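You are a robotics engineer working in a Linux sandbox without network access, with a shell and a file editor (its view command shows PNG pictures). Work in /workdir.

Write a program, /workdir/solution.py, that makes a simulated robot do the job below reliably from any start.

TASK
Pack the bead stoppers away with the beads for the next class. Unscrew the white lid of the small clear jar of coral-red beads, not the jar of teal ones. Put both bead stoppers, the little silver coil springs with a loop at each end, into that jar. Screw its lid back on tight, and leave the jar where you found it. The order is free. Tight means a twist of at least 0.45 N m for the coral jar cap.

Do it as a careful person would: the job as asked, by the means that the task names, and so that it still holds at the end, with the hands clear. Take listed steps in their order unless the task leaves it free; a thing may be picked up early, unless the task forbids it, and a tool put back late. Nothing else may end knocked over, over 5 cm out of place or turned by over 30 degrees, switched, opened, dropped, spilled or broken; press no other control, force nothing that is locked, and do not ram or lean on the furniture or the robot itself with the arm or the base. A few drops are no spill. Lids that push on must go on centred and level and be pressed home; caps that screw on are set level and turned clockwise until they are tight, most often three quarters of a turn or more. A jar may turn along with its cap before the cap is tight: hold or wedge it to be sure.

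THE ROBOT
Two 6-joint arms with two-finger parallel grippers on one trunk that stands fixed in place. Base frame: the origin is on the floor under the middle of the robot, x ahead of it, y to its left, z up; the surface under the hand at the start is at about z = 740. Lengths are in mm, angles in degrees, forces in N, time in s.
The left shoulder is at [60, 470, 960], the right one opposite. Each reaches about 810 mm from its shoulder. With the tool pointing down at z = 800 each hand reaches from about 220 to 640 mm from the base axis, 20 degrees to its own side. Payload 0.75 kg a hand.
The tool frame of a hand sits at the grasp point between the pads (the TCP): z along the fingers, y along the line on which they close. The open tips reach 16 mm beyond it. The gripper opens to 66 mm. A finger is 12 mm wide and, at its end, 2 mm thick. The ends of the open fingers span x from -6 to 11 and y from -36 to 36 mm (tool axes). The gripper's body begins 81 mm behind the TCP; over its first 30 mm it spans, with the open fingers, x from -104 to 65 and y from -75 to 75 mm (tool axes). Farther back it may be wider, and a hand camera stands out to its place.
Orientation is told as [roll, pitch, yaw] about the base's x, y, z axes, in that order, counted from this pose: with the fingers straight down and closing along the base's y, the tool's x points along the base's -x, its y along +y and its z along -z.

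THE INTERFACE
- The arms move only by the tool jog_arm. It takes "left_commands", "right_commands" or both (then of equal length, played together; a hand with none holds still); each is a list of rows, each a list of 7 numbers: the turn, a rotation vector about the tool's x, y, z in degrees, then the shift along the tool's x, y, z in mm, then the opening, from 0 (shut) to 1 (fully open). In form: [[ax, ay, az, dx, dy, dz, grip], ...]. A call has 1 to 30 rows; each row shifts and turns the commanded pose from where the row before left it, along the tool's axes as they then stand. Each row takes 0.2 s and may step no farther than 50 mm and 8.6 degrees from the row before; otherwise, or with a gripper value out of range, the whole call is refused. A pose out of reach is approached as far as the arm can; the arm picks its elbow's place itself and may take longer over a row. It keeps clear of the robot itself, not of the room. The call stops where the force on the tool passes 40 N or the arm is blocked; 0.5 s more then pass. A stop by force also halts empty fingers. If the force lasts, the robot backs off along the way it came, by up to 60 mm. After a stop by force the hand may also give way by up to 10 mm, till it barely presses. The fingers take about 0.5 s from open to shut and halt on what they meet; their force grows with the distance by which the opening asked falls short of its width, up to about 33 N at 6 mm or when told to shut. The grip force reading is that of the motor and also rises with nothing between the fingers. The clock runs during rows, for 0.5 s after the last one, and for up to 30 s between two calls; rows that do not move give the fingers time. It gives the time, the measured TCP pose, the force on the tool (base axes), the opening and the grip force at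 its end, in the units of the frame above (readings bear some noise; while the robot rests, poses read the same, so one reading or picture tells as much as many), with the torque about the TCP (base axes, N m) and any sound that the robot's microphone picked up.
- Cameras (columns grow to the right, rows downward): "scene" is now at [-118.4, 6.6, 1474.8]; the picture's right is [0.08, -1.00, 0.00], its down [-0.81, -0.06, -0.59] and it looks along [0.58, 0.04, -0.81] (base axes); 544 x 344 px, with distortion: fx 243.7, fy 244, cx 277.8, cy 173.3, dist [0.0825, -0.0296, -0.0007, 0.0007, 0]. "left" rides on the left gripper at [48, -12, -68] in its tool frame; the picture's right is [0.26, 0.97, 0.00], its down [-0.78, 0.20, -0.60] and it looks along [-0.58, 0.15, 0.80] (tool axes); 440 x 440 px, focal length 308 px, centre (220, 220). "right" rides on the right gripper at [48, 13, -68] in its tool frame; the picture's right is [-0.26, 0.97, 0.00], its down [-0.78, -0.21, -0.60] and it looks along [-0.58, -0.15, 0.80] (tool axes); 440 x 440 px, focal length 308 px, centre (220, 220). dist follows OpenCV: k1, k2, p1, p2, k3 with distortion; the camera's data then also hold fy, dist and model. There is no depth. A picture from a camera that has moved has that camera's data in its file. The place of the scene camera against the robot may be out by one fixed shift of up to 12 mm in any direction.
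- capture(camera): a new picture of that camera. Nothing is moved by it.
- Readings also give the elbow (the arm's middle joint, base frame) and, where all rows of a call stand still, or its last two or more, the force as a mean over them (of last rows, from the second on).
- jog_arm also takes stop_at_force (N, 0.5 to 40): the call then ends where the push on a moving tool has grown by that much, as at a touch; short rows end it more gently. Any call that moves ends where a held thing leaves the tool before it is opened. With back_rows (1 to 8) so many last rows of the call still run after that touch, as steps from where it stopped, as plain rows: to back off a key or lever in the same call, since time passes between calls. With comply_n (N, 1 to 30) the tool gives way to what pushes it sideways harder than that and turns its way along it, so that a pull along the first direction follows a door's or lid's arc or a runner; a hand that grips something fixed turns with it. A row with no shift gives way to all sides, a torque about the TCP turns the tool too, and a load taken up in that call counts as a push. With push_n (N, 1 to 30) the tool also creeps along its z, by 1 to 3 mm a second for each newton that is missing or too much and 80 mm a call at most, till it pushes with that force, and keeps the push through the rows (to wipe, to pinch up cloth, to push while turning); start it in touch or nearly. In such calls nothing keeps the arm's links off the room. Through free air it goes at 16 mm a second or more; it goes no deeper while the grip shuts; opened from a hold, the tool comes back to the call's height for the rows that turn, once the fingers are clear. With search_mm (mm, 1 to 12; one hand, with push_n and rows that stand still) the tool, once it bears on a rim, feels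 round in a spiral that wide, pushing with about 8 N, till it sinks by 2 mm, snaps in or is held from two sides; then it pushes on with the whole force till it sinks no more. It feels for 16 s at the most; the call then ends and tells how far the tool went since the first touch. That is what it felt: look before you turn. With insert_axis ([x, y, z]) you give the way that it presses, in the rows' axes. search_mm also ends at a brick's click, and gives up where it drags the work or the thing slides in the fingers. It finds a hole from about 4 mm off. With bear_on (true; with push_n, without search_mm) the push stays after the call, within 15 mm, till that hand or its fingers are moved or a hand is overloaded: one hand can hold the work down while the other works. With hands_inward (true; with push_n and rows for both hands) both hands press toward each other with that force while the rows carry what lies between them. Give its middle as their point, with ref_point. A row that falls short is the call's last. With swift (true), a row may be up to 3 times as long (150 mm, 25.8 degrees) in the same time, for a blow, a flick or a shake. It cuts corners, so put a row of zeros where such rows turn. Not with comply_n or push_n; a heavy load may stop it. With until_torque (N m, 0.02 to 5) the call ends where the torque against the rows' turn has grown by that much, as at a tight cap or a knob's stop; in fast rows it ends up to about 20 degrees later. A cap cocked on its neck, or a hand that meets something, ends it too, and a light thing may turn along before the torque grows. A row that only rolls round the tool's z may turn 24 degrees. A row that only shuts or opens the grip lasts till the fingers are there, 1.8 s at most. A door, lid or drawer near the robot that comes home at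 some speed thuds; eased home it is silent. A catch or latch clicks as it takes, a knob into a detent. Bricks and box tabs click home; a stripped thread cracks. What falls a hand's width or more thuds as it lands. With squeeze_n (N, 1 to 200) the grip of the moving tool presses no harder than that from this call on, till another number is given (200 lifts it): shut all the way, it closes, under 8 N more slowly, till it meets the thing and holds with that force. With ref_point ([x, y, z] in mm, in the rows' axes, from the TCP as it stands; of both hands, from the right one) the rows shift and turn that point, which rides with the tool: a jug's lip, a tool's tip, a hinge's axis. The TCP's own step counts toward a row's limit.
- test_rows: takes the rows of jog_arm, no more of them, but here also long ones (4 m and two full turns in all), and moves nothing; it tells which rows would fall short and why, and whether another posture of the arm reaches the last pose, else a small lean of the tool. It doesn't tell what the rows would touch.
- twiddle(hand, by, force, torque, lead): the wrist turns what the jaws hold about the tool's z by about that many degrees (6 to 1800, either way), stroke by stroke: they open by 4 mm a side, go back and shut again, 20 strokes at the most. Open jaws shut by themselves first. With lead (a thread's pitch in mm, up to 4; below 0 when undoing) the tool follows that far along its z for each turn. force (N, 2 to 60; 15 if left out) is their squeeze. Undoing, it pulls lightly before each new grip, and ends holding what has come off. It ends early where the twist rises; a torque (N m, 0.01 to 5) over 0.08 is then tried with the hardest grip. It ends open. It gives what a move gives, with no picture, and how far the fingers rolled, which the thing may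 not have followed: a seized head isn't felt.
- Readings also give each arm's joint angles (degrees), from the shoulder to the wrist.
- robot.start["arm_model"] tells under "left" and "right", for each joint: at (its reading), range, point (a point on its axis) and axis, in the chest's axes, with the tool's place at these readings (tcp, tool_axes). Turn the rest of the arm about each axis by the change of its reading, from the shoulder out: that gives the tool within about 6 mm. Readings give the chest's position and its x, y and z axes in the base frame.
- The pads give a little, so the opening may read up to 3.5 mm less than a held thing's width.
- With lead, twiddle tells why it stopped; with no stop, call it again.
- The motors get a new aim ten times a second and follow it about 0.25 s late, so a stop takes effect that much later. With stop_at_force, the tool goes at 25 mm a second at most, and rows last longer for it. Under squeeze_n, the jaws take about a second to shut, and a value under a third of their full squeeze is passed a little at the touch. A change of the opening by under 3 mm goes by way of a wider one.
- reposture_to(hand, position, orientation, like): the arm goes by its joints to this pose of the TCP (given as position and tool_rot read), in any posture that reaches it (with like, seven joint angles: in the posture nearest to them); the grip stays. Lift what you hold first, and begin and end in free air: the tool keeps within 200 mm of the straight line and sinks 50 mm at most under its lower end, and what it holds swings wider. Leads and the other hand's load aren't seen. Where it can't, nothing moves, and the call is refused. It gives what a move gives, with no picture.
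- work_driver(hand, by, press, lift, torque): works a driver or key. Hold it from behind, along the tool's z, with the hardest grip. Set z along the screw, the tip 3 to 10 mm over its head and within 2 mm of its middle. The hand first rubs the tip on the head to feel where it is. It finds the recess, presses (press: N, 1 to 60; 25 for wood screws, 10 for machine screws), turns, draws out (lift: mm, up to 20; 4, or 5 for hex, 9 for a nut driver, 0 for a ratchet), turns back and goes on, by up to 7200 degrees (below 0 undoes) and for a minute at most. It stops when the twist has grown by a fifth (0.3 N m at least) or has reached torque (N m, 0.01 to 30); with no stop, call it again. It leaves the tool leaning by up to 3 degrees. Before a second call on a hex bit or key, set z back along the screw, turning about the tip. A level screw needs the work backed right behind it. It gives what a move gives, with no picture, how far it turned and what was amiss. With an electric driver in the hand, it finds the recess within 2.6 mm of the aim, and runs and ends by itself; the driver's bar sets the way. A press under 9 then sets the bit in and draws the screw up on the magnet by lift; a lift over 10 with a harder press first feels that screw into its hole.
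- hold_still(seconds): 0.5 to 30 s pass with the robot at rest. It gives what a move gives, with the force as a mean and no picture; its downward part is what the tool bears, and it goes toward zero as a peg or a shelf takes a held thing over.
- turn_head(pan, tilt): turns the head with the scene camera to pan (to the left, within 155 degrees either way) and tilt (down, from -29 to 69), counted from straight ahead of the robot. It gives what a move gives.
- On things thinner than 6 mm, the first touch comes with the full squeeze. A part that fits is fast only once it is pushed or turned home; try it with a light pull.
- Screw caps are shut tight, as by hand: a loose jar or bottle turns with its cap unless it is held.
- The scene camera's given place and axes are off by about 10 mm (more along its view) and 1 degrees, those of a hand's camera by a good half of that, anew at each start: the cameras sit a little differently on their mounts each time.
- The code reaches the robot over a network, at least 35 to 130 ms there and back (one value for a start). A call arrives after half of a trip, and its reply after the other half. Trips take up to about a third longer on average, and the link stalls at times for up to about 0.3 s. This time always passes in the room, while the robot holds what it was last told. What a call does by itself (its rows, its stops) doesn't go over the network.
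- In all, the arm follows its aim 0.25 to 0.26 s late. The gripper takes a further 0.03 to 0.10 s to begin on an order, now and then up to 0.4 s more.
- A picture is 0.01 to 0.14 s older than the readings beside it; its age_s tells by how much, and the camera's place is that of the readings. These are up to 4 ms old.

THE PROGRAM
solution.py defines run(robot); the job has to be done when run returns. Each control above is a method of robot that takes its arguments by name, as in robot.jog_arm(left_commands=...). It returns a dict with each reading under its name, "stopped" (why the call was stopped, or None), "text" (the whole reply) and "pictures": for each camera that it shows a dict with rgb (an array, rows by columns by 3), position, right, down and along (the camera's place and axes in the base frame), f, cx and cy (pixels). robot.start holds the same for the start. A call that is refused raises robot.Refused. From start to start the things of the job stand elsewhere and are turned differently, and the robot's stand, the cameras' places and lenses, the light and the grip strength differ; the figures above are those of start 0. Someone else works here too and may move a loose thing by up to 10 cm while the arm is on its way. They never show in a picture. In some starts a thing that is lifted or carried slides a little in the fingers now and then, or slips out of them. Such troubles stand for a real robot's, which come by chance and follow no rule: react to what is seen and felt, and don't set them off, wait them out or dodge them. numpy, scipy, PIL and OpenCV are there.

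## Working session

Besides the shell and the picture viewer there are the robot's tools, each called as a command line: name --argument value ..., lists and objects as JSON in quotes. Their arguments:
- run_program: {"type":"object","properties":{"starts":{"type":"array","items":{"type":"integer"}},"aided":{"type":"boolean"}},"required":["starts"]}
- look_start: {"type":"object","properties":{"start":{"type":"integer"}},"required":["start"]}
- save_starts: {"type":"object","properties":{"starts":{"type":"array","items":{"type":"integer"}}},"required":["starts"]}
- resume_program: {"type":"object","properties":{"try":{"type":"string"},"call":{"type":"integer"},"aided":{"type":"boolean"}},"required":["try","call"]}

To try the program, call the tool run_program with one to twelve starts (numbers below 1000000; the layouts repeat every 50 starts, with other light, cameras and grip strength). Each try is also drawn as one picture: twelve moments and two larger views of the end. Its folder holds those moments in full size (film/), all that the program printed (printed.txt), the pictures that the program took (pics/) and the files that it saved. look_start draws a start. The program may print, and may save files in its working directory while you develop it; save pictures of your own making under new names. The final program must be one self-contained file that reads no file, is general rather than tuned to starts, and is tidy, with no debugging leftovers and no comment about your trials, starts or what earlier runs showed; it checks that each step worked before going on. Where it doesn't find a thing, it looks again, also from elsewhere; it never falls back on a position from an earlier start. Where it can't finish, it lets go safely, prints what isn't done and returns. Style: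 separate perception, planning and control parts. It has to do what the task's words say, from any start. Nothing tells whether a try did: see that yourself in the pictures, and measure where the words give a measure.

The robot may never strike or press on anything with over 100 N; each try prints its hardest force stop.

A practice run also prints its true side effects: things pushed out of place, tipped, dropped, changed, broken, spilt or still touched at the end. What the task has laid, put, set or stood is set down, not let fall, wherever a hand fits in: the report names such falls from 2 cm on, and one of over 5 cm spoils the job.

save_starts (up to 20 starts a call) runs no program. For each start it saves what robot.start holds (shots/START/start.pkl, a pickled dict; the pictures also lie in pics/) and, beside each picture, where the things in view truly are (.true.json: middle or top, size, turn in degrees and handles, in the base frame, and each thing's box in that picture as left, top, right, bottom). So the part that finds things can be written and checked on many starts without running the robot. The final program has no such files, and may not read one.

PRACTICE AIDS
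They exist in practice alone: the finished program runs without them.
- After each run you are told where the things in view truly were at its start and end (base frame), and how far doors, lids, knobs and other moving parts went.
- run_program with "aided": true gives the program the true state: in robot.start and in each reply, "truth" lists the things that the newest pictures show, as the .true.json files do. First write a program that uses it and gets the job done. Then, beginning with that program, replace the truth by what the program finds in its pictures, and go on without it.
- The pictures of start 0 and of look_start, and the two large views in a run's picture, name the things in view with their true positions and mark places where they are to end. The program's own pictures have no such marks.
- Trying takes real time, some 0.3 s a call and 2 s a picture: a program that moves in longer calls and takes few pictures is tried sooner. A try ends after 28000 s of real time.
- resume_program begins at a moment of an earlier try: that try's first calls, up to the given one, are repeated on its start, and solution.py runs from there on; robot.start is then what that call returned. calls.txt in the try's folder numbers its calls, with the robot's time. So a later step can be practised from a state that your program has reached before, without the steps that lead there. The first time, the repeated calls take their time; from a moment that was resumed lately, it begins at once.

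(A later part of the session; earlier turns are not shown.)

```bash
cd /workdir && cp solution.py final_v10.py && cp -r src src_v10 && cat src/30_planning.py && cat src/50_task.py
```

```text
# ---------------------------------------------------------------------------------------------------------------------
# Planning
# ---------------------------------------------------------------------------------------------------------------------

JAR_IN_HAND = np.array([PAD_X, 0.0, 10.0])      # where the held point of each thing lies in the tool frame
LID_IN_HAND = Lid([0.0, 0.0, 9.3], -UP)
COIL_IN_HAND = np.array([PAD_X, 0.0, TIP_Z - COIL_RADIUS])
IN_SIGHT = ((8, 0, 60), (19, 0, 60), (-8, 0, 72))       # places ahead of the fingers and within the picture
HOLD_UNDER_LID, HOLD_PITCH = 40.0, 9.0
PICK_OPENING, WIDE_OPENING = 25.0, 48.0         # for a stopper in line with the fingers, and for one that isn't
HOVER = 14.0
DRAW_LENGTH = 90.0
CARRY_Z = TABLE_Z + 65.0                        # at this height a stopper passes over the flat things on the table
TRAVEL_Z = LID_Z + 45.0                         # at this height a hand passes over the jar
LONGEST_SHIFT = 26.0                            # the jar stands safely this far toward a corner of its block
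ROLL_RANGE = 163.0


def reaches(kinematics, pose, stretch=0.945, least_wrist=-180.0):
    """Whether the arm can move finely there: clear of its stops, within that share of its length and with its wrist
    bent down by at least that much."""
    if np.linalg.norm(pose.advanced(-kinematics.hand_length).p - kinematics.shoulder) > stretch * kinematics.arm_length:
        return False
    joints = kinematics.posture(pose)
    within = np.all((joints > kinematics.limits[:, 0] + 4) & (joints < kinematics.limits[:, 1] - 4))
    return within and joints[4] > least_wrist and np.linalg.norm(kinematics.forward(joints).p - pose.p) < 1


def hand_points(opening):
    """Points all over the fingers, the gripper's body and its camera, in the tool frame."""
    def box(*spans):
        return list(itertools.product(*(np.linspace(low, high, int((high - low) / 15) + 2) for low, high in spans)))

    fingers = [finger_section(opening, side, back) for side in (-1, 1) for back in range(0, 100, 5)]
    return np.vstack([*fingers, box((-104, 65), (-75, 75), (-180, -81)), box((25, 75), (-40, 40), (-81, -55))])


def clearance(pose, hand, jar):
    """How far those points of the hand stay from the jar and its block on their way straight down to pose, and the
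    ones behind the fingers from the table."""
    points = pose.outward(hand) - jar
    distance, height = np.linalg.norm(points[:, :2], axis=1), points[:, 2]
    from_jar = np.hypot(np.clip(distance - JAR_RADIUS, 0, None), np.clip(height - LID_HEIGHT, 0, None))
    from_block = np.abs(points[:, :2]).max(1) - BLOCK_SIZE / 2
    from_table = height[hand[:, 2] < -50] + jar[2] - TABLE_Z
    return min(np.where(height < 10 - JAR_HEIGHT, from_block, from_jar).min(), from_table.min())


def facing(kinematics, point, pitch):
    """Tool axes with the fingers pointing from the shoulder toward point, that many degrees below level."""
    return attitude(0, pitch - 90, bearing(point - kinematics.shoulder))


def at_travel_height(pose):
    return pose.shifted(UP * max(TRAVEL_Z - pose.p[2], 0.0))


def plan_view(kinematics, mount, point, distance):
    """A pose from which the camera sees point, clear of the fingers and as steeply as it can: from that distance, or
    from farther off if the hand would be too low."""
    sight = mount.R @ SIGHT
    for pitch in range(110, 35, -5):
        pose = Pose.placing(mount.p + distance * sight, point, facing(kinematics, point, pitch))
        ray = pose.R @ sight
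        pose = pose.shifted(ray * max(TRAVEL_Z - 10 - pose.p[2], 0.0) / ray[2])
        if reaches(kinematics, pose):
            return pose
    return None


def plan_survey(xs, ys, z, first):
    """A grid of points to look at, each the nearest to the one before."""
    points, route = [np.array([x, y, z]) for x in xs for y in ys], [first]
    while points:
        route.append(points.pop(int(np.argmin(np.linalg.norm(np.array(points) - route[-1], axis=1)))))
    return route[1:]


def plan_jar_grip(kinematics, lid_centre):
    """The hand around the jar's wall, from the side."""
    return Pose.placing(JAR_IN_HAND, lid_centre - UP * HOLD_UNDER_LID, facing(kinematics, lid_centre, HOLD_PITCH))


def plan_jar_shift(kinematics, lid_centre, lean):
    """The least shift of the jar that lets this arm hold it, as a vector."""
    for distance in np.arange(0, LONGEST_SHIFT + 1, 2.0):
        shift = distance * unit(np.sign(kinematics.shoulder - lid_centre) * [1, 1, 0])
        grip = plan_jar_grip(kinematics, lid_centre + shift)
        if reaches(kinematics, Pose(grip.p, lean.T @ grip.R), stretch=0.97):
            break
    return shift


def plan_lid_grip(hand, lid, in_hand=LID_IN_HAND):
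    """The pose, rolled as the hand is now, that brings in_hand (in the tool frame) onto lid."""
    return Pose.placing(in_hand.centre, lid.centre, turn_onto(hand.R @ in_hand.axis, lid.axis) @ hand.R)


def can_take_lid(kinematics, centre, jar):
    """Whether the upright hand gets down to a lid that lies beside the jar."""
    pose = Pose.placing(LID_IN_HAND.centre, centre, facing(kinematics, centre, 90))
    return clearance(pose, hand_points(FULL_OPENING), jar) > 10 and reaches(kinematics, pose, stretch=0.97)


def pick_pose(stopper, axes):
    """The hand with these axes and with its fingers on both sides of the coil."""
    return Pose.placing(COIL_IN_HAND, stopper.centre, axes)


def stand_off(pose, distance):
    """That far short of pose: a little above it, then back along the fingers, so that it stays in view."""
    return pose.shifted(UP * HOVER).advanced(HOVER - distance)


def plan_pick(kinematics, stopper, jar, opening=PICK_OPENING):
    """Tool axes for the pick that are as upright as the reach and the jar allow; None if there are none. The hand may
    lean far along the coil but little across it, as both fingertips must get down to the table."""
    usual, hand = facing(kinematics, stopper.centre, 90)[:, 0], hand_points(opening)
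    choices = []
    for along, across, roll in itertools.product(range(-40, 41, 5), range(-15, 16, 5), (0, 180)):
        axes = attitude(across, 0, stopper.heading) @ turn([0, along, 0]) @ turn(UP * roll)
        choices.append((abs(along) + 2.5 * abs(across) - 12 * usual @ axes[:, 0], axes))
    choices.sort(key=lambda choice: choice[0])
    for stretch, least_clearance, least_wrist in ((0.945, 20, 22), (0.97, 5, 18)):
        for _, axes in choices:
            pose = pick_pose(stopper, axes)
            if clearance(pose, hand, jar) > least_clearance and reaches(kinematics, pose, stretch, least_wrist):
                return axes
    return None


def plan_draw(kinematics, centre, jar):
    """Tool axes with which to take hold of a stopper whichever way it lies, and a shift along the table that brings it
    nearer to the shoulder or clear of the jar; None if there are none."""
    hand, outward = hand_points(WIDE_OPENING), bearing(centre - kinematics.shoulder)
    for aside in (0, 30, -30, 60, -60, 90):
        axes = plan_pick(kinematics, Stopper(centre, outward + aside, 1.0), jar, WIDE_OPENING)
        for veer in (0, 30, -30, 60, -60) if axes is not None else ():
            shift = turn(UP * (outward + veer)) @ [-DRAW_LENGTH, 0.0, 0.0]
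            way = [Pose.placing(COIL_IN_HAND, centre + share * shift, axes) for share in (0.25, 0.5, 0.75, 1.0)]
            clear_of_table_edge = centre[0] + shift[0] > min(centre[0], jar[0] - 90)
            if clear_of_table_edge and all(clearance(pose, hand, jar) > 8 for pose in way):
                return axes, shift
    return None


def plan_low_way(kinematics, joints, target, jar):
    """Joint angles that lead to target and gain their height as late as the jar allows; None if it is in the way."""
    goal, hand = kinematics.posture(target), hand_points(PICK_OPENING)
    for height_power in (3, 2, 1):
        path = kinematics.sweep(joints, goal, height_power)
        if all(clearance(kinematics.forward(step), hand, jar) > 35 for step in path):
            return path
    return None


def stopper_points(stopper):
    """Points on the outside of the stopper's coil (the first 24) and loops."""
    c, s, zero = ring(1.0, 12).T
    parts = [np.c_[zero + end * COIL_LENGTH / 2, COIL_RADIUS * c, COIL_RADIUS * s] for end in (-1, 1)]
    parts += [np.c_[end * LOOP_ALONG + LOOP_RADII[0] * c, LOOP_ACROSS + LOOP_RADII[1] * s, zero] for end in (-1, 1)]
    return Pose(stopper.centre, turn(UP * stopper.heading)).outward(np.vstack(parts))


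def plan_release_pitch(kinematics, mouth):
    """A slant at which the arm reaches over the jar's mouth and a stopper goes in end first."""
    for pitch in range(46, 19, -3):
        if reaches(kinematics, Pose.placing(COIL_IN_HAND, mouth, facing(kinematics, mouth, pitch))):
            break
    return pitch


def plan_release(mouth, axes, load, opening):
    """The pose with the load (points in the tool frame) centred in the jar, as deep as the opened fingers can go."""
    spread = load @ axes.T
    over_rim = Pose(mouth - (spread.min(0) + spread.max(0)) / 2, axes)
    fingers = np.vstack([finger_section(opening, side, back) for side in (-1, 1) for back in range(62)])
    fingers = over_rim.outward(fingers) - mouth
    over_wall = np.linalg.norm(fingers[:, :2], axis=1) > MOUTH_RADIUS - 2.0
    return over_rim.shifted(UP * (3.0 - fingers[over_wall, 2].min()))


# ---------------------------------------------------------------------------------------------------------------------
# The job
# ---------------------------------------------------------------------------------------------------------------------

STOPPER_COUNT = 2
THREAD_PITCH, THREAD_TURN = 3.5, 255.0
SEATED_HEIGHT = 3.5                     # of a lid that rests on the neck, over its place when closed
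TIGHT_TORQUE, TORQUE_MARGIN = 0.45, 0.15        # the margin is for the wrist's friction, which grows with the load
SNUG_TORQUE, AIMED_TORQUE = 0.3, 0.76


class LostSight(Failure):
    """A thing is not where it was last seen."""


class Mark:
    """The middle of the closed lid as an arm finds it in one posture, with the hand's lean there."""

    def __init__(self, arm, centre):
        self.arm, self.centre, self.lean = arm, centre, arm.lean

    def recall(self, drift=0.0):
        self.arm.lean = self.lean
        return self.centre + drift


def see_lid(arm, guess, spread):
    """The lid near the guess; if it doesn't show, the hand backs off a little and looks again."""
    lid = find_lid(arm.look(), guess, spread)
    if lid is None:
        lid = find_lid(arm.look(), guess, spread + 15, tilt_spread=8)
    if lid is None and not arm.holding:
        arm.move(arm.pose.advanced(-15), step=8)
        lid = find_lid(arm.look(), guess, spread + 15)
    if lid is None:
        raise LostSight(f"the {arm.side} camera doesn't find the lid")
    return lid


def count_near(point, places):
    return sum(np.linalg.norm(point - place) < 30 for place in places)


def attempt(step, undo, times=3):
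    """Run step; where it loses sight of something, undo it and start it afresh."""
    for times_left in reversed(range(times)):
        try:
            return step()
        except LostSight:
            undo()
            if not times_left:
                raise


class Jar:
    """Finding, holding, opening and closing the jar."""

    def __init__(self, rig, left, right):
        self.rig, self.left, self.right = rig, left, right
        self.front = self.side = self.mouth = self.top = None       # marks for the four postures at the jar
        self.front_pose = self.release_pitch = None                 # the left hand's stand-off; its slant at the mouth
        self.seat = None                                            # the closed lid, in the holding left hand's frame
        self.seat_over_beads = None                                 # the way from the beads to there
        self.home = None                                            # where the right hand first found the lid
        self.drift = np.zeros(3)                                    # how far the jar has moved since it was marked
        self.lid_state = "untouched"

    @property
    def centre(self):
        return self.top.centre + self.drift

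    # --- Finding it --------------------------------------------------------------------------------------------------

    def guesses(self):
        """Places where the lid may be: where it was, then by the head's camera, then by a sweep of the left hand."""
        def within_reach(view):
            places = [place + UP * BEADS_UNDER_LID for place, _ in coral_patches(view, LID_Z - BEADS_UNDER_LID)]
            return [place for place in places if np.linalg.norm(place - left.kinematics.shoulder) < 850 and
                    np.linalg.norm(place - right.kinematics.shoulder) < 700]

        left, right = self.left, self.right
        if self.home is not None:
            yield self.home
        yield from within_reach(self.rig.scene_view())
        for pan in (-20, 10):
            self.rig.call("turn_head", pan=pan, tilt=55)
            yield from within_reach(self.rig.scene_view())
        for point in plan_survey((330, 470), (-200, 0, 200), LID_Z, left.pose.p):
            right.stand_aside(point)
            view = left.look_at(point, 300)
            yield from within_reach(view) if view else []

    def find(self):
        """Find coral beads under a white lid with the left camera; gives roughly the lid's middle."""
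        for guess in self.guesses():
            self.right.stand_aside(guess)
            view = self.left.look_at(guess - UP * 20, 230)
            beads = view and locate_beads(view, guess - UP * BEADS_UNDER_LID, 150)
            if beads is not None and is_white(view, Lid(beads + UP * BEADS_UNDER_LID)):
                return beads + UP * BEADS_UNDER_LID
        raise Failure("the jar of coral beads wasn't found")

    def mark_front(self, guess):
        """Note where the jar is for the stand-off from which the left camera will watch it."""
        left = self.left
        self.front_pose = plan_view(left.kinematics, left.mount, guess - UP * 30, 200)
        if self.front_pose is None:
            raise Failure("the jar is out of the left hand's reach")
        left.swing(self.front_pose)
        left.settle(self.front_pose, 3)
        beads = locate_beads(left.look(), guess - UP * BEADS_UNDER_LID, 60)
        if beads is None:
            raise LostSight("the left camera doesn't find the jar")
        self.front, self.drift = Mark(left, beads + UP * BEADS_UNDER_LID), np.zeros(3)

    def mark_mouth(self, centre):
        """While the lid is on and easy to see, note where the jar is for the posture that will fill it. Where the lid
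        doesn't stand out from what lies behind it, look from higher or lower."""
        left, places = self.left, list(IN_SIGHT)
        self.release_pitch = plan_release_pitch(left.kinematics, centre)
        for _ in range(7):
< truncated lines 306-588 >
...goal, lid = self.lid_over_seat(11)
            miss = goal.centre - lid.centre
            if not tries_left or np.linalg.norm(miss[:2]) < 0.9 and angle_between(lid.axis, goal.axis) < 1.5:
                return miss
            target = Lid(right.pose.outward(in_hand.centre) + miss, goal.axis)
            right.settle(plan_lid_grip(right.pose, target, Lid(in_hand.centre, right.pose.R.T @ lid.axis)), 0.9, step=5)

    def lower_lid(self, miss, search_width):
        """Lower the lined-up lid, feeling round if it lands on the rim; tells whether it sits on the neck."""
        right = self.right
        right.move(right.pose.shifted(miss - UP * 11), step=2, pressing=True)
        if self.lid_lies_at(SEATED_HEIGHT, 2.0):
            return True
        self.check_lid_held()
        right.feel_round(search_width, push=7.0)
        return self.lid_lies_at(SEATED_HEIGHT, 2.0)

    def screw_on(self):
        """Turn the lid clockwise until it is tight; tells whether it went down straight."""
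        right = self.right
        turned, drag = 0.0, 0.2
        while turned < 2.5 * THREAD_TURN:
            if right.joints[5] > ROLL_RANGE - 35:
                self.regrip_lid(-ROLL_RANGE)
            start = right.joints[5]
            room, free = ROLL_RANGE - 25 - start, THREAD_TURN - 50 - turned
            if free > 10:
                stopped = right.roll(min(room, free), THREAD_PITCH, until_torque=0.35)
                drag = drag if stopped else np.clip(right.twist, 0.08, 0.3)
            else:
                stopped = right.roll(room, THREAD_PITCH, pace=3, until_torque=0.25)
            if stopped and self.tighten(SNUG_TORQUE, drag) > SNUG_TORQUE:
                if not self.lid_lies_at(0, 2.0):
                    return False
                if self.tighten(AIMED_TORQUE, drag) > TIGHT_TORQUE + TORQUE_MARGIN:
                    self.lid_state = "tight"
                    return True
                self.lid_state, turned = "shut, but not tight", turned + THREAD_TURN / 2
            turned += max(right.joints[5] - start, 10)
        return self.lid_state != "loose"

    def tighten(self, aim, drag):
        """Wind the wrist up degree by degree until the torque reaches aim or grows no more; gives the greatest torque
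        beyond the wrist's own drag. The lid moves in jerks, so only the mean over three steps counts."""
        right = self.right
        twists, peak, steps_since_peak = [0.0, 0.0], 0.0, 0
        while peak <= aim and steps_since_peak < 8 and len(twists) < 40 and right.joints[5] < ROLL_RANGE + 5:
            right.roll(1.0)
            twists.append(right.twist - drag)
            torque = np.mean(twists[-3:])
            peak, steps_since_peak = (torque, 0) if torque > peak else (peak, steps_since_peak + 1)
        return peak

    def put_home(self):
        """Let go of the closed jar, and set it back if it has strayed from where it was found."""
        right = self.right
        self.let_go_of_lid(25)
        self.unclasp()
        for _ in range(3):
            lid = see_lid(right, Lid(LID_IN_HAND.carried_by(right.pose.advanced(25)).centre), 12)
            self.drift = lid.centre - self.top.centre
            if np.linalg.norm((self.home - lid.centre)[:2]) < 5:
                break
            self.shift((self.home - self.grip_lid(lid, 0).centre) * [1, 1, 0])
            self.let_go_of_lid(25)
        self.let_go()

    def let_go(self):
        """Take both hands away from the jar."""
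        if self.right.pose.p[2] < LID_Z + 50:
            self.let_go_of_lid(60)
        self.unclasp()


class Picker:
    """One hand's work on the table: finding stoppers, picking them up and laying things down."""

    FAINT, CLEAR = 0.055, 0.075         # scores of a stopper from afar

    def __init__(self, arm, other_arm, jar, survey_xs, survey_ys):
        self.arm, self.other_arm, self.jar = arm, other_arm, jar
        self.survey_xs, self.survey_ys = np.array(survey_xs), np.array(survey_ys)
        self.hints, self.examined, self.misses, self.given_up = [], [], [], []
        self.misjudged = None           # a stopper that lay otherwise than it seemed from afar, as seen from close by

    def look_at(self, point):
        self.other_arm.stand_aside(point)
        return self.arm.look_at(point, 270)

    def note(self, view, half_width=160):
        """Keep what may be stoppers on the table as hints; gives the clear ones that are still worth a try."""
        found = find_stoppers(view, view.sighted(TABLE_Z + COIL_RADIUS), half_width, self.FAINT)
        found = [stopper for stopper in found if not count_near(stopper.centre, self.given_up)]
        for stopper in found:
            if not count_near(stopper.centre, self.hints + (self.examined if stopper.score < self.CLEAR else [])):
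                self.hints.append(stopper.centre)
        return [stopper for stopper in found if stopper.score > self.CLEAR]

    def fetch(self):
        """Look at the hinted places, then all round the jar, and pick up the first stopper that can be had; gives its
        outline in the tool frame, or None."""
        jar = self.jar.centre
        survey = plan_survey(jar[0] + self.survey_xs, jar[1] + self.survey_ys, TABLE_Z, self.arm.pose.p)
        self.examined, self.misses = [], []
        for _ in range(25):
            if not self.hints and not survey:
                break
            point = (self.hints or survey).pop(0)
            self.examined.append(point)
            view = self.look_at(point)
            found = self.note(view) if view else []
            load = self.try_for(found[0]) if found else None
            if load is not None:
                return load
        return None

    def try_for(self, stopper):
        """Pick the stopper up or else draw it nearer; gives what pick gives. If it stays on the table, it is noted for
        another try, or given up after several."""
        self.hints = [hint for hint in self.hints if not count_near(hint, [stopper.centre])]
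        if self.misjudged and count_near(self.misjudged.centre, [stopper.centre]):
            stopper, self.misjudged = self.misjudged, None
        axes = plan_pick(self.arm.kinematics, stopper, self.jar.centre)
        load = None if axes is None else self.pick(stopper, axes)
        if load is None:
            place = self.draw_nearer(stopper) if axes is None else stopper.centre
            self.misses.append(place)
            if count_near(place, self.misses) < 4:
                self.hints.insert(0, place)
            else:
                self.given_up.append(place)
        return load

    def pick(self, stopper, axes):
        """Pinch the stopper across its coil and lift it; gives its outline in the tool frame, or None."""
        arm, load = self.arm, None
        stopper = self.pinch(stopper, axes, PICK_OPENING)
        if stopper and arm.holding and arm.opening < 18:
            on_table = Pose(np.r_[arm.pose.p[:2], pick_pose(stopper, axes).p[2]], arm.pose.R)
            load = on_table.inward(stopper_points(stopper))
        elif stopper:
            arm.set_grip(PICK_OPENING)
        arm.rise(CARRY_Z)
        if load is None or not arm.holding:
            arm.rise()
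            arm.set_grip(FULL_OPENING)
            return None
        return load - [0, load[:24, 1].mean(), 0]

    def draw_nearer(self, stopper):
        """Move a stopper that can't be picked up as it lies, just above the table; gives where to look for it."""
        arm = self.arm
        plan = plan_draw(arm.kinematics, stopper.centre, self.jar.centre)
        if plan is None:
            return stopper.centre
        axes, shift = plan
        if self.pinch(stopper, axes, WIDE_OPENING) and arm.holding:
            lifted = arm.pose.shifted(UP * 9)
            arm.move(lifted, step=4)
            arm.move(lifted.shifted(shift), step=10)
            arm.touch_down(rows=7)
        place = np.r_[arm.pose.p[:2], stopper.centre[2]]
        arm.set_grip(WIDE_OPENING)
        arm.rise()
        arm.set_grip(FULL_OPENING)
        return place

    def pinch(self, stopper, axes, opening):
        """Come down to the stopper picture by picture, set the fingertips on the table and close them; gives the
        stopper as last seen, or None if it is gone or lies another way."""
        arm = self.arm
        self.other_arm.stand_aside(stopper.centre)
        arm.swing(at_travel_height(stand_off(pick_pose(stopper, axes), 60)))
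        for distance, within, spread in ((60, 4.0, 35), (26, 2.0, 10), (HOVER, 1.5, 6)):
            arm.settle(stand_off(pick_pose(stopper, axes), distance), within, step=max(12, distance / 3), tries=4)
            heading, stopper = stopper.heading, track_stopper(arm.look(), stopper, spread)
            if stopper is None or abs(wrapped(stopper.heading - heading, 180)) > 35:
                self.misjudged = stopper
                return None
            axes = turn(UP * wrapped(stopper.heading - heading, 180)) @ axes
            if arm.opening > opening + 5:
                arm.set_grip(opening)
        arm.settle(stand_off(pick_pose(stopper, axes), HOVER), 1.4, step=8, tries=4)
        arm.move(pick_pose(stopper, axes), step=4, pressing=True)
        arm.touch_down()
        arm.shut_softly()
        return stopper

    def lay_down(self, toward):
        """Lay what the hand holds on bare table beside the jar, on the side toward that point; gives the place."""
        arm, jar = self.arm, self.jar.centre
        place = np.r_[jar[:2] + 170 * unit((toward - jar)[:2]), TABLE_Z + COIL_RADIUS]
        arm.rise()
        view = self.look_at(place)
        spot = view and Stopper(find_bare_spot(view, place, 40), bearing(place - arm.kinematics.shoulder), 1.0)
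        axes = spot and plan_pick(arm.kinematics, spot, jar)
        if axes is None:
            raise Failure(f"the {arm.side} hand finds no place for what it holds")
        pose = pick_pose(spot, axes)
        arm.swing(at_travel_height(pose))
        arm.settle(pose.shifted(UP * 28), 4)
        arm.move(pose.shifted(UP * 16), step=4, pressing=True)
        arm.touch_down(rows=9)
        arm.set_grip(arm.opening + 16)
        arm.rise()
        arm.set_grip(FULL_OPENING)
        return spot.centre


class Job:
    """The whole job: the left hand packs, and the right one passes over what the left one can't pick up."""

    def __init__(self, robot):
        rig = Rig(robot)
        self.left, self.right = Arm(rig, "left"), Arm(rig, "right")
        self.jar = Jar(rig, self.left, self.right)
        self.packer = Picker(self.left, self.right, self.jar, (-70, 80), (360, 200, 40, -120))
        self.helper = Picker(self.right, self.left, self.jar, (-60, 100), (100, -60, -220))
        self.packed = 0

    def do(self):
        for arm in (self.left, self.right):
            arm.renew_aim()
            arm.calibrate_camera()
        self.packer.note(self.left.look(), half_width=220)
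        for rounds_left in reversed(range(3)):
            self.jar.open()
            more_in_reach = self.pack()
            self.jar.close()
            if self.packed == STOPPER_COUNT or not rounds_left or not (more_in_reach or self.pass_over()):
                return

    def pack(self):
        """Put stoppers into the open jar; tells whether it had to stop with some still within the left hand's reach."""
        contents = self.jar.inspect()
        for _ in range(4 * STOPPER_COUNT):
            load = self.packer.fetch()
            if load is None:
                return False
            let_go = self.put_in(load)
            if self.left.holding:
                self.packer.hints.insert(0, self.packer.lay_down(self.left.kinematics.shoulder))
                return True
            self.left.set_grip(FULL_OPENING)
            before, contents = contents, self.jar.inspect()
            self.packed += changed_area(before, contents) > (80 if let_go else 150)
            if self.packed == STOPPER_COUNT:
                return False
        return True

    def put_in(self, load):
        """Lower the stopper into the jar's mouth and let it go there; tells whether it got that far."""
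        arm, jar = self.left, self.jar
        arm.carry_low(jar.front_pose.shifted(jar.drift), jar.centre)
        jar.inspect()
        opening = max(arm.opening + 7, 20.0)
        mouth = jar.mouth.recall(jar.drift) + UP * RIM_OVER_LID
        pose = plan_release(mouth, arm.lean @ facing(arm.kinematics, mouth, jar.release_pitch), load, opening)
        if not arm.holding or not reaches(arm.kinematics, arm.as_read(pose), stretch=0.985):
            return False
        arm.swing(pose.shifted(UP * 52))
        arm.move(pose.shifted(UP * 34), step=8)
        if arm.settle(pose.shifted(UP * 18), 2.0, step=8, tries=4):
            arm.settle(pose, 2.5, step=5, tries=4)
        arrived = arm.holding and np.linalg.norm((arm.pose.p - pose.p) * [1, 1, 0.4]) < 6
        if arrived:
            arm.set_grip(opening)
        arm.move(Pose([*arm.pose.p[:2], pose.p[2] + 35], arm.pose.R), step=8)
        return arrived

    def pass_over(self):
        """With the jar closed, lay a stopper where the left hand can have it; tells whether there was one."""
        self.left.swing_joints(self.left.rest_joints)
        self.helper.hints, self.helper.given_up = self.packer.given_up, []
        for _ in range(3):
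            if self.helper.fetch() is None:
                return False
            place = self.helper.lay_down(self.left.kinematics.shoulder)
            view = self.helper.look_at(place)
            if view and any(np.linalg.norm(found.centre - place) < 60 for found in self.helper.note(view)):
                self.packer.hints, self.packer.given_up = [place], []
                return True
        return False

    def wind_down(self):
        """Put down whatever is held and take the hands clear."""
        self.jar.unclasp()
        if self.left.holding:
            self.packer.lay_down(self.left.kinematics.shoulder)
        self.left.rise()
        if self.right.holding and (self.jar.lid_state == "off" or self.right.opening < LID_RADIUS):
            self.left.swing_joints(self.left.rest_joints)
            self.helper.lay_down(self.right.kinematics.shoulder)
        self.jar.let_go()

    def undone(self):
        """What is left of the job, in words."""
        things = [] if self.jar.lid_state == "tight" else [f"the lid is {self.jar.lid_state}"]
        if self.packed < STOPPER_COUNT:
            things.append(f"{STOPPER_COUNT - self.packed} of {STOPPER_COUNT} stoppers were not seen to go into the jar")
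        return things


def run(robot):
    job = Job(robot)
    for step in (job.do, job.wind_down):
        try:
            step()
        except Exception as trouble:                # whatever went wrong, the hands still have to let go
            print(f"Stopped: {trouble}.")
    undone = job.undone()
    print(f"Not done: {'; '.join(undone)}." if undone else "Both stoppers are in the jar and its lid is tight.")
```

```bash
cd /workdir && cat src/10_head.py src/40_control.py
```

```text
"""Put the two bead stoppers into the jar of coral beads and screw its lid back on.

The left hand holds the jar from the side while the right hand turns the lid from above. The right hand keeps the lid
while the left one fetches the stoppers. A stopper that the left hand can't get at is passed over by the right one, with
the jar closed meanwhile. The parts: geometry, perception, planning, control, the job. Lengths are in mm, angles in
degrees, torques in N m.
"""
import contextlib
import functools
import itertools

import cv2
import numpy as np
from scipy.ndimage import map_coordinates
from scipy.optimize import least_squares
from scipy.spatial import cKDTree
from scipy.spatial.transform import Rotation

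# The things of the job
TABLE_Z = 740.0
LID_RADIUS, LID_HEIGHT, LID_BEVEL = 28.5, 11.4, 0.6
JAR_RADIUS, JAR_HEIGHT, MOUTH_RADIUS = 28.0, 72.0, 22.5
RIM_OVER_LID = 2.5                      # heights on the jar count from the middle of the closed lid
BEADS_RADIUS, BEADS_UNDER_LID = 24.5, 53.0
BLOCK_SIZE = 60.0                       # the cube on which the jar stands
LID_Z = TABLE_Z + BLOCK_SIZE + JAR_HEIGHT - RIM_OVER_LID
COIL_LENGTH, COIL_RADIUS = 13.5, 4.7
LOOP_ALONG, LOOP_ACROSS, LOOP_RADII = 12.15, 3.3, (5.45, 7.6)

# The gripper, in its tool frame
FULL_OPENING = 66.0
TIP_Z = 16.0
TIP_NEAR_X, TIP_FAR_X, TIP_THICKNESS = 7.5, -2.25, 2.25
NEAR_SLOPE, FAR_SLOPE, OUTER_SLOPE, INNER_SLOPE = 0.214, 0.342, 0.407, 0.091
PAD_X = (TIP_NEAR_X + TIP_FAR_X) / 2

UP = np.array([0.0, 0.0, 1.0])
FINGERS_DOWN = np.diag([-1.0, 1.0, -1.0])


class Failure(Exception):
    """A step of the job could not be done."""


# ---------------------------------------------------------------------------------------------------------------------
# Geometry
# ---------------------------------------------------------------------------------------------------------------------

def unit(v):
    return v / np.linalg.norm(v, axis=-1, keepdims=True)


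def turn(rotation_vector):
    return Rotation.from_rotvec(rotation_vector, degrees=True).as_matrix()


def turn_vector(matrix):
    return Rotation.from_matrix(matrix).as_rotvec(degrees=True)


def attitude(roll, pitch, yaw):
    return Rotation.from_euler("xyz", [roll, pitch, yaw], degrees=True).as_matrix() @ FINGERS_DOWN


def attitude_angles(matrix):
    return Rotation.from_matrix(matrix @ FINGERS_DOWN).as_euler("xyz", degrees=True)


def angle_between(a, b):
    return np.degrees(np.arctan2(np.linalg.norm(np.cross(a, b)), np.dot(a, b)))


def turn_onto(a, b):
    """The smallest rotation that takes direction a to direction b."""
    normal = np.cross(a, b)
    return turn(normal / (np.linalg.norm(normal) + 1e-12) * angle_between(a, b))


def bearing(v):
    return np.degrees(np.arctan2(v[1], v[0]))


def wrapped(angle, period=360.0):
    return (angle + period / 2) % period - period / 2


class Pose:
    """A place p and axes R (as columns)."""

    def __init__(self, p, R):
        self.p, self.R = np.array(p, float), np.array(R, float)

    def __matmul__(self, other):
        return Pose(self.outward(other.p), self.R @ other.R)

    def inverse(self):
        return Pose(-self.R.T @ self.p, self.R.T)

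    def outward(self, points):
        return np.asarray(points, float) @ self.R.T + self.p

    def inward(self, points):
        return (np.asarray(points, float) - self.p) @ self.R

    def shifted(self, shift):
        return Pose(self.p + shift, self.R)

    def advanced(self, distance):
        return self.shifted(self.R[:, 2] * distance)

    def rolled(self, angle):
        return Pose(self.p, self.R @ turn(UP * angle))

    @classmethod
    def placing(cls, local_point, target, R):
        """The pose with axes R that has its local_point at target."""
        return cls(target - R @ np.asarray(local_point, float), R)


class Kinematics:
    """Forward and inverse kinematics of one arm, from the robot's own description."""

    TURN_WEIGHT = 3.0                   # mm that count as much as one degree
    FOREARM_WEIGHT = np.array([0, 0, 0, 0.2, 0, 0])     # keeps the forearm from whirling when the wrist is straight

    def __init__(self, start, side):
        model = start["arm_model"][side]
        chest = Pose(start["chest position"], np.array(start["chest axes"]).T)
        self.moving = [i for i, (low, high) in enumerate(model["range"]) if high > low]
        self.zero = np.array(model["at"])[self.moving]
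        self.limits = np.array(model["range"])[self.moving]
        self.points = chest.outward(np.array(model["point"])[self.moving])
        self.axes = unit(np.array(model["axis"])[self.moving] @ chest.R.T)
        self.tool = chest @ Pose(model["tcp"], turn(turn_vector(np.array(model["tool_axes"]).T)))
        self.shoulder, elbow, wrist = self.points[[1, 2, 4]]
        self.arm_length = np.linalg.norm(elbow - self.shoulder) + np.linalg.norm(wrist - elbow)
        self.hand_length = np.linalg.norm(self.tool.p - wrist)

    def forward(self, joints):
        return self._pose_and_jacobian(joints)[0]

    def _pose_and_jacobian(self, joints):
        link, points, axes = Pose(np.zeros(3), np.eye(3)), [], []
        for point, axis, R in zip(self.points, self.axes, turn(self.axes * (joints - self.zero)[:, None])):
            points.append(link.outward(point))
            axes.append(link.R @ axis)
            link = link @ Pose(point - R @ point, R)
        pose, axes = link @ self.tool, np.array(axes)
        return pose, np.vstack([np.radians(np.cross(axes, pose.p - np.array(points))).T, self.TURN_WEIGHT * axes.T])

    def inverse(self, target, seed):
        """The joint angles for target that are nearest to seed."""
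        joints = np.array(seed, float)
        unrolled = joints - np.clip(joints, -20, 20)
        for _ in range(80):
            pose, jacobian = self._pose_and_jacobian(joints)
            error = np.r_[target.p - pose.p, self.TURN_WEIGHT * turn_vector(target.R @ pose.R.T)]
            step = np.linalg.solve(jacobian.T @ jacobian + np.diag(self.FOREARM_WEIGHT ** 2 + 0.05),
                                   jacobian.T @ error - self.FOREARM_WEIGHT ** 2 * (joints - unrolled))
            joints += step * min(1.0, 12 / (np.abs(step).max() + 1e-9))
            if np.abs(step).max() < 0.003:
                break
        return joints

    def posture(self, target):
        """The joint angles for target with the elbow up and the forearm unrolled."""
        waist = self.zero[0] + self.axes[0][2] * wrapped(
            bearing(target.p - self.shoulder) - bearing(self.points[4] - self.shoulder))
        seeds = ([waist, 35, 90, 0, wrist, roll] for wrist, roll in itertools.product((60, -50), (0, 110, -110)))
        found = [self.inverse(target, seed) for seed in seeds]
        found = [np.r_[q[:3], wrapped(q[3:])] for q in found]
        costs = [abs(q[3]) + 20 * np.linalg.norm(self.forward(q).p - target.p) + 500 * (q[2] < 12) for q in found]
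        return found[int(np.argmin(costs))]

    def sweep(self, start, goal, height_power=1):
        """Joint angles from start to goal, such that the tool's distance from the waist changes evenly, and its height
        with that power of the share of the way."""
        def spot(pose):
            return np.array([np.linalg.norm((pose.p - self.shoulder)[:2]), pose.p[2]])

        here, there = self.forward(start), self.forward(goal)
        count = int(max(np.abs(goal - start).max() / 6, np.linalg.norm((there.p - here.p) * [1, 1, height_power]) / 28,
                        np.linalg.norm(turn_vector(there.R @ here.R.T)) / 6)) + 1
        path = []
        for share in np.arange(1, count) / count:
            joints = start + share * (goal - start)
            pose = self.forward(joints)
            out, up = spot(here) + share ** np.array([1, height_power]) * (spot(there) - spot(here)) - spot(pose)
            path.append(self.inverse(pose.shifted(unit((pose.p - self.shoulder) * [1, 1, 0]) * out + UP * up), joints))
        return path + [goal]


# ---------------------------------------------------------------------------------------------------------------------
# Control
# ---------------------------------------------------------------------------------------------------------------------

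class Rig:
    """The robot with its latest readings."""

    def __init__(self, robot):
        self.robot, self.reading = robot, dict(robot.start)

    def call(self, control, **arguments):
        reply = getattr(self.robot, control)(**arguments)
        self.reading.update({key: value for key, value in reply.items() if key != "pictures"})
        return reply

    def picture(self, camera):
        return self.call("capture", camera=camera)["pictures"][camera]

    def scene_view(self):
        picture = self.picture("scene")
        return View(picture, stated_camera(picture))


class Arm:
    """One arm with its gripper and camera.

    Friction holds each joint still until its aim is far enough ahead of it. The arm adds that lead to every move and
    takes it back afterwards, so that the joints don't creep; it learns their sag as it goes. The hand's true attitude
    differs from the one that is read; lean is the turn between the two, as last measured by the camera.
    """

    ROW_SHIFT, ROW_TURN, ROWS = 45.0, 8.0, 30
    END_MARGINS = np.outer([1.0, 0.4, 1.0, 1.0, 1.0, 6.0], [1, -1])
    GREATEST_SAG = np.array([1.5, 5.0, 4.0, 2.0, 3.0, 2.0])

    def __init__(self, rig, side):
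        self.rig, self.side = rig, side
        self.kinematics = Kinematics(rig.robot.start, side)
        self.lean, self.grip = np.eye(3), 1.0
        self.aim, self.sag = self.read_pose, np.zeros(6)
        self.sag_when_sure = self.sag           # kept while the commanded pose is only a guess; else None
        self.stated_mount = self.read_pose.inverse() @ stated_camera(rig.robot.start["pictures"][side])
        self.mount, self.rest_joints = None, self.joints

    def read(self, name):
        return self.rig.reading[f"{self.side}_{name}"]

    @property
    def read_pose(self):
        return Pose(self.read("position"), attitude(*self.read("tool_rot")))

    @property
    def pose(self):
        pose = self.read_pose
        return Pose(pose.p, self.lean @ pose.R)

    @property
    def joints(self):
        return self.kinematics.inverse(self.read_pose, np.array(self.read("joint angles"))[self.kinematics.moving])

    @property
    def opening(self):
        return self.read("opening")

    @property
    def holding(self):
        return self.grip == 0 and self.opening > 4.5

    @property
    def twist(self):
        """The torque against a clockwise turn, as seen from above."""
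        return self.read("ft_torque")[2]

    def as_read(self, pose):
        return Pose(pose.p, self.lean.T @ pose.R)

    def look(self):
        return View(self.rig.picture(self.side), self.pose @ self.mount, self.pose, self.opening)

    def look_at(self, point, distance):
        """A view of point from about that distance; None if the arm can't get there."""
        pose = plan_view(self.kinematics, self.mount, point, distance)
        if pose is None:
            return None
        self.swing(pose)
        return self.look()

    def level_by(self, lid):
        """Correct the hand's attitude by a lid that is known to be level; gives the lid in the corrected frame."""
        in_hand = lid.seen_from(self.pose)
        self.lean = turn_onto(lid.axis, UP) @ self.lean
        return in_hand.carried_by(self.pose)

    def _dead_band(self):
        reach = np.linalg.norm((self.pose.p - self.kinematics.shoulder)[:2])
        return np.array([0.12, 0.5 + 0.001 * reach, 0.38, 0.12, 0.18, 0.08])

    def _rows(self, aims):
        """Rows through these aims, none of them longer than a row may be."""
        rows = []
        for aim in aims:
            start, spin = self.aim, turn_vector(aim.R @ self.aim.R.T)
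            count = int(max(np.linalg.norm(aim.p - start.p) / self.ROW_SHIFT, np.linalg.norm(spin) / self.ROW_TURN)) + 1
            for share in np.arange(1, count + 1) / count:
                following = Pose(start.p + share * (aim.p - start.p), turn(share * spin) @ start.R)
                step = self.aim.inverse() @ following
                rows.append([*turn_vector(step.R), *step.p, self.grip])
                self.aim = following
        return rows

    def play(self, rows, **options):
        """Run rows; gives the reason if they ended early."""
        for first in range(0, len(rows), self.ROWS):
            batch = np.array(rows[first:first + self.ROWS], float).tolist()
            reply = self.rig.call("jog_arm", **{f"{self.side}_commands": batch}, **options)
            stopped = reply["stopped"] or next((key for key in reply if "out of reach" in key), None)
            if stopped:
                self._guess_aim(self.read_pose)
                return stopped
        return None

    def _guess_aim(self, pose):
        self.aim = pose
        if self.sag_when_sure is None:
            self.sag_when_sure = self.sag

    def renew_aim(self):
        """After a touch or a stop the commanded pose is only roughly known. In free air, set it anew."""
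        if self.sag_when_sure is not None:
            with contextlib.suppress(self.rig.robot.Refused):
                self.reposture(self.joints)

    def _aim_at(self, joints):
        return self.kinematics.forward(np.clip(joints, *(self.kinematics.limits + self.END_MARGINS).T))

    def _follow(self, path, pressing=False, **options):
        """Go through a list of joint angles, allowing for friction. Unless the move is to end pressing on something,
        relax afterwards and learn from where the joints come to rest."""
        band, aims, previous, way = self._dead_band(), [], self.joints, np.zeros(6)
        for joints in path:
            way = np.clip(way + (joints - previous) / 0.08, -1, 1)
            aims.append(self._aim_at(joints + self.sag + band * way))
            previous = joints
        aims += [aims[-1]] * 2
        if pressing:
            return self.play(self._rows(aims), **options)
        stopped = self.play(self._rows(aims + [self._aim_at(previous + self.sag)]), **options)
        if not stopped:
            short = np.where(np.abs(way) > 0.99, previous - self.joints, 0.0)
            self.sag = np.clip(self.sag + 0.8 * short, -self.GREATEST_SAG, self.GREATEST_SAG)
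        return stopped

    def move(self, target, step=25.0, **options):
        """Move along a straight line, by step mm a row."""
        start, target = self.read_pose, self.as_read(target)
        spin = turn_vector(target.R @ start.R.T)
        count = int(max(np.linalg.norm(target.p - start.p) / step, np.linalg.norm(spin) / 6.5)) + 1
        path = [self.joints]
        for share in np.arange(1, count + 1) / count:
            waypoint = Pose(start.p + share * (target.p - start.p), turn(share * spin) @ start.R)
            path.append(self.kinematics.inverse(waypoint, path[-1]))
        return self._follow(path[1:], **options)

    def reposture(self, joints):
        """Have the robot go to these joint angles by itself. Unlike rows, this always gets past a straight wrist, and
        it leaves the commanded pose exactly known."""
        sag = self.sag if self.sag_when_sure is None else self.sag_when_sure
        pose, like = self._aim_at(joints + sag), np.array(self.read("joint angles"))
        like[self.kinematics.moving] = joints
        reply = self.rig.call("reposture_to", hand=self.side, position=pose.p.tolist(),
                              orientation=attitude_angles(pose.R).tolist(), like=like.tolist())
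        self.aim, self.sag, self.sag_when_sure = pose, sag, None
        if reply["stopped"]:
            self._guess_aim(self.read_pose)

    def swing_joints(self, goal):
        """Move all joints together to goal. In a nearly straight arm friction alone can read as a push, so after a stop
        the arm goes on for as long as each try brings it nearer."""
        nearest = np.inf
        for _ in range(8):
            self.renew_aim()
            stopped = self._follow(self.kinematics.sweep(self.joints, goal))
            if not stopped:
                return
            if "out of reach" in stopped and abs(self.joints[4]) < 8:
                self.reposture(goal)
                return
            before, nearest = nearest, np.linalg.norm(goal - self.joints)
            if nearest > before - 2.5:
                break
        raise Failure(f"the {self.side} arm is blocked")

    def swing(self, target):
        """Move by the joints into the arm's plain posture for target."""
        self.swing_joints(self.kinematics.posture(self.as_read(target)))

    def stand_aside(self, place):
        """Swing about the shoulder to this arm's own side of that place, out of the other hand's way."""
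        shoulder, waist_axis = self.kinematics.shoulder, self.kinematics.axes[0]
        outward, offset = np.sign(shoulder[1]), (place - shoulder)[:2]
        swing = bearing(offset) + outward * np.degrees(250 / np.linalg.norm(offset)) - bearing(self.pose.p - shoulder)
        if outward * swing > 1:
            self.swing_joints(self.joints + [swing * waist_axis[2], 0, 0, 0, 0, 0])

    def rise(self, z=TRAVEL_Z):
        """Go straight up to that height, slowly at first."""
        if self.pose.p[2] < TABLE_Z + 50:
            self.move(self.pose.shifted(UP * 25), step=8)
        if self.pose.p[2] < z - 15:
            self.move(self.pose.shifted(UP * (z - self.pose.p[2])))

    def carry_low(self, target, jar):
        """Head for target close above the table, so that what slips doesn't fall far; rise if the jar is in the way."""
        self.renew_aim()
        path = plan_low_way(self.kinematics, self.joints, self.as_read(target), jar)
        if path is None or self._follow(path):
            self.rise()

    def settle(self, target, within=1.2, step=25.0, tries=6):
        """Move straight to target and correct what is left; tells whether it came near."""
        stops = 0
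        for _ in range(tries):
            miss = self.pose.inverse() @ target
            if stops > 1 or np.linalg.norm(miss.p) < within and np.linalg.norm(turn_vector(miss.R)) < 0.7 * within:
                break
            stops += bool(self.move(target, step))
        return np.linalg.norm(self.pose.p - target.p) < 2.5 * within

    def roll(self, angle, lead=0.0, pace=7.5, **options):
        """Turn the wrist about the tool's z, going along it by lead mm for each whole turn."""
        count = int(abs(angle) / pace) + 1
        step = Pose(UP * lead * angle / 360 / count, turn(UP * angle / count))
        for _ in range(count):
            self.aim = self.aim @ step
        return self.play([[0, 0, angle / count, *step.p, self.grip]] * count, **options)

    def touch_down(self, rows=5):
        """Creep straight down until the hand bears lightly on something."""
        start = self.pose
        if not self.play([[0, 0, 0, 0, 0, 0, self.grip]] * rows, push_n=2.0, insert_axis=(-UP @ start.R).tolist()):
            self._guess_aim(self.aim.shifted(UP * (self.pose.p[2] - start.p[2] - 1.5)))

    def feel_round(self, width, push):
        """Press along the tool's z and feel round in a spiral until what is held sinks in."""
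        self.play([[0, 0, 0, 0, 0, 0, self.grip]] * 3, push_n=push, search_mm=width)
        self._guess_aim(self.read_pose)

    def set_grip(self, opening, **options):
        self.grip = float(np.clip(opening / FULL_OPENING, 0, 1))
        rows = [[0, 0, 0, 0, 0, 0, self.grip]] * 2
        if self.play(rows, **options):
            self.play(rows, **options)

    def shut_softly(self):
        """Close with little force, so that fingertips on the table don't jerk the hand; then squeeze."""
        for squeeze in (10.0, 200.0):
            self.set_grip(0, squeeze_n=squeeze)

    def calibrate_camera(self):
        """Find where the camera truly sits on the hand, trying other backgrounds if need be."""
        picture = self.rig.robot.start["pictures"][self.side]
        for roll in (25, -50, 75, -100, None):
            self.mount = calibrate_mount(picture, self.stated_mount, FULL_OPENING)
            if self.mount is not None:
                return
            if roll is not None:
                self.set_grip(FULL_OPENING)
                self.roll(roll)
                picture = self.rig.picture(self.side)
        raise Failure(f"the {self.side} camera doesn't show its fingers")
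```

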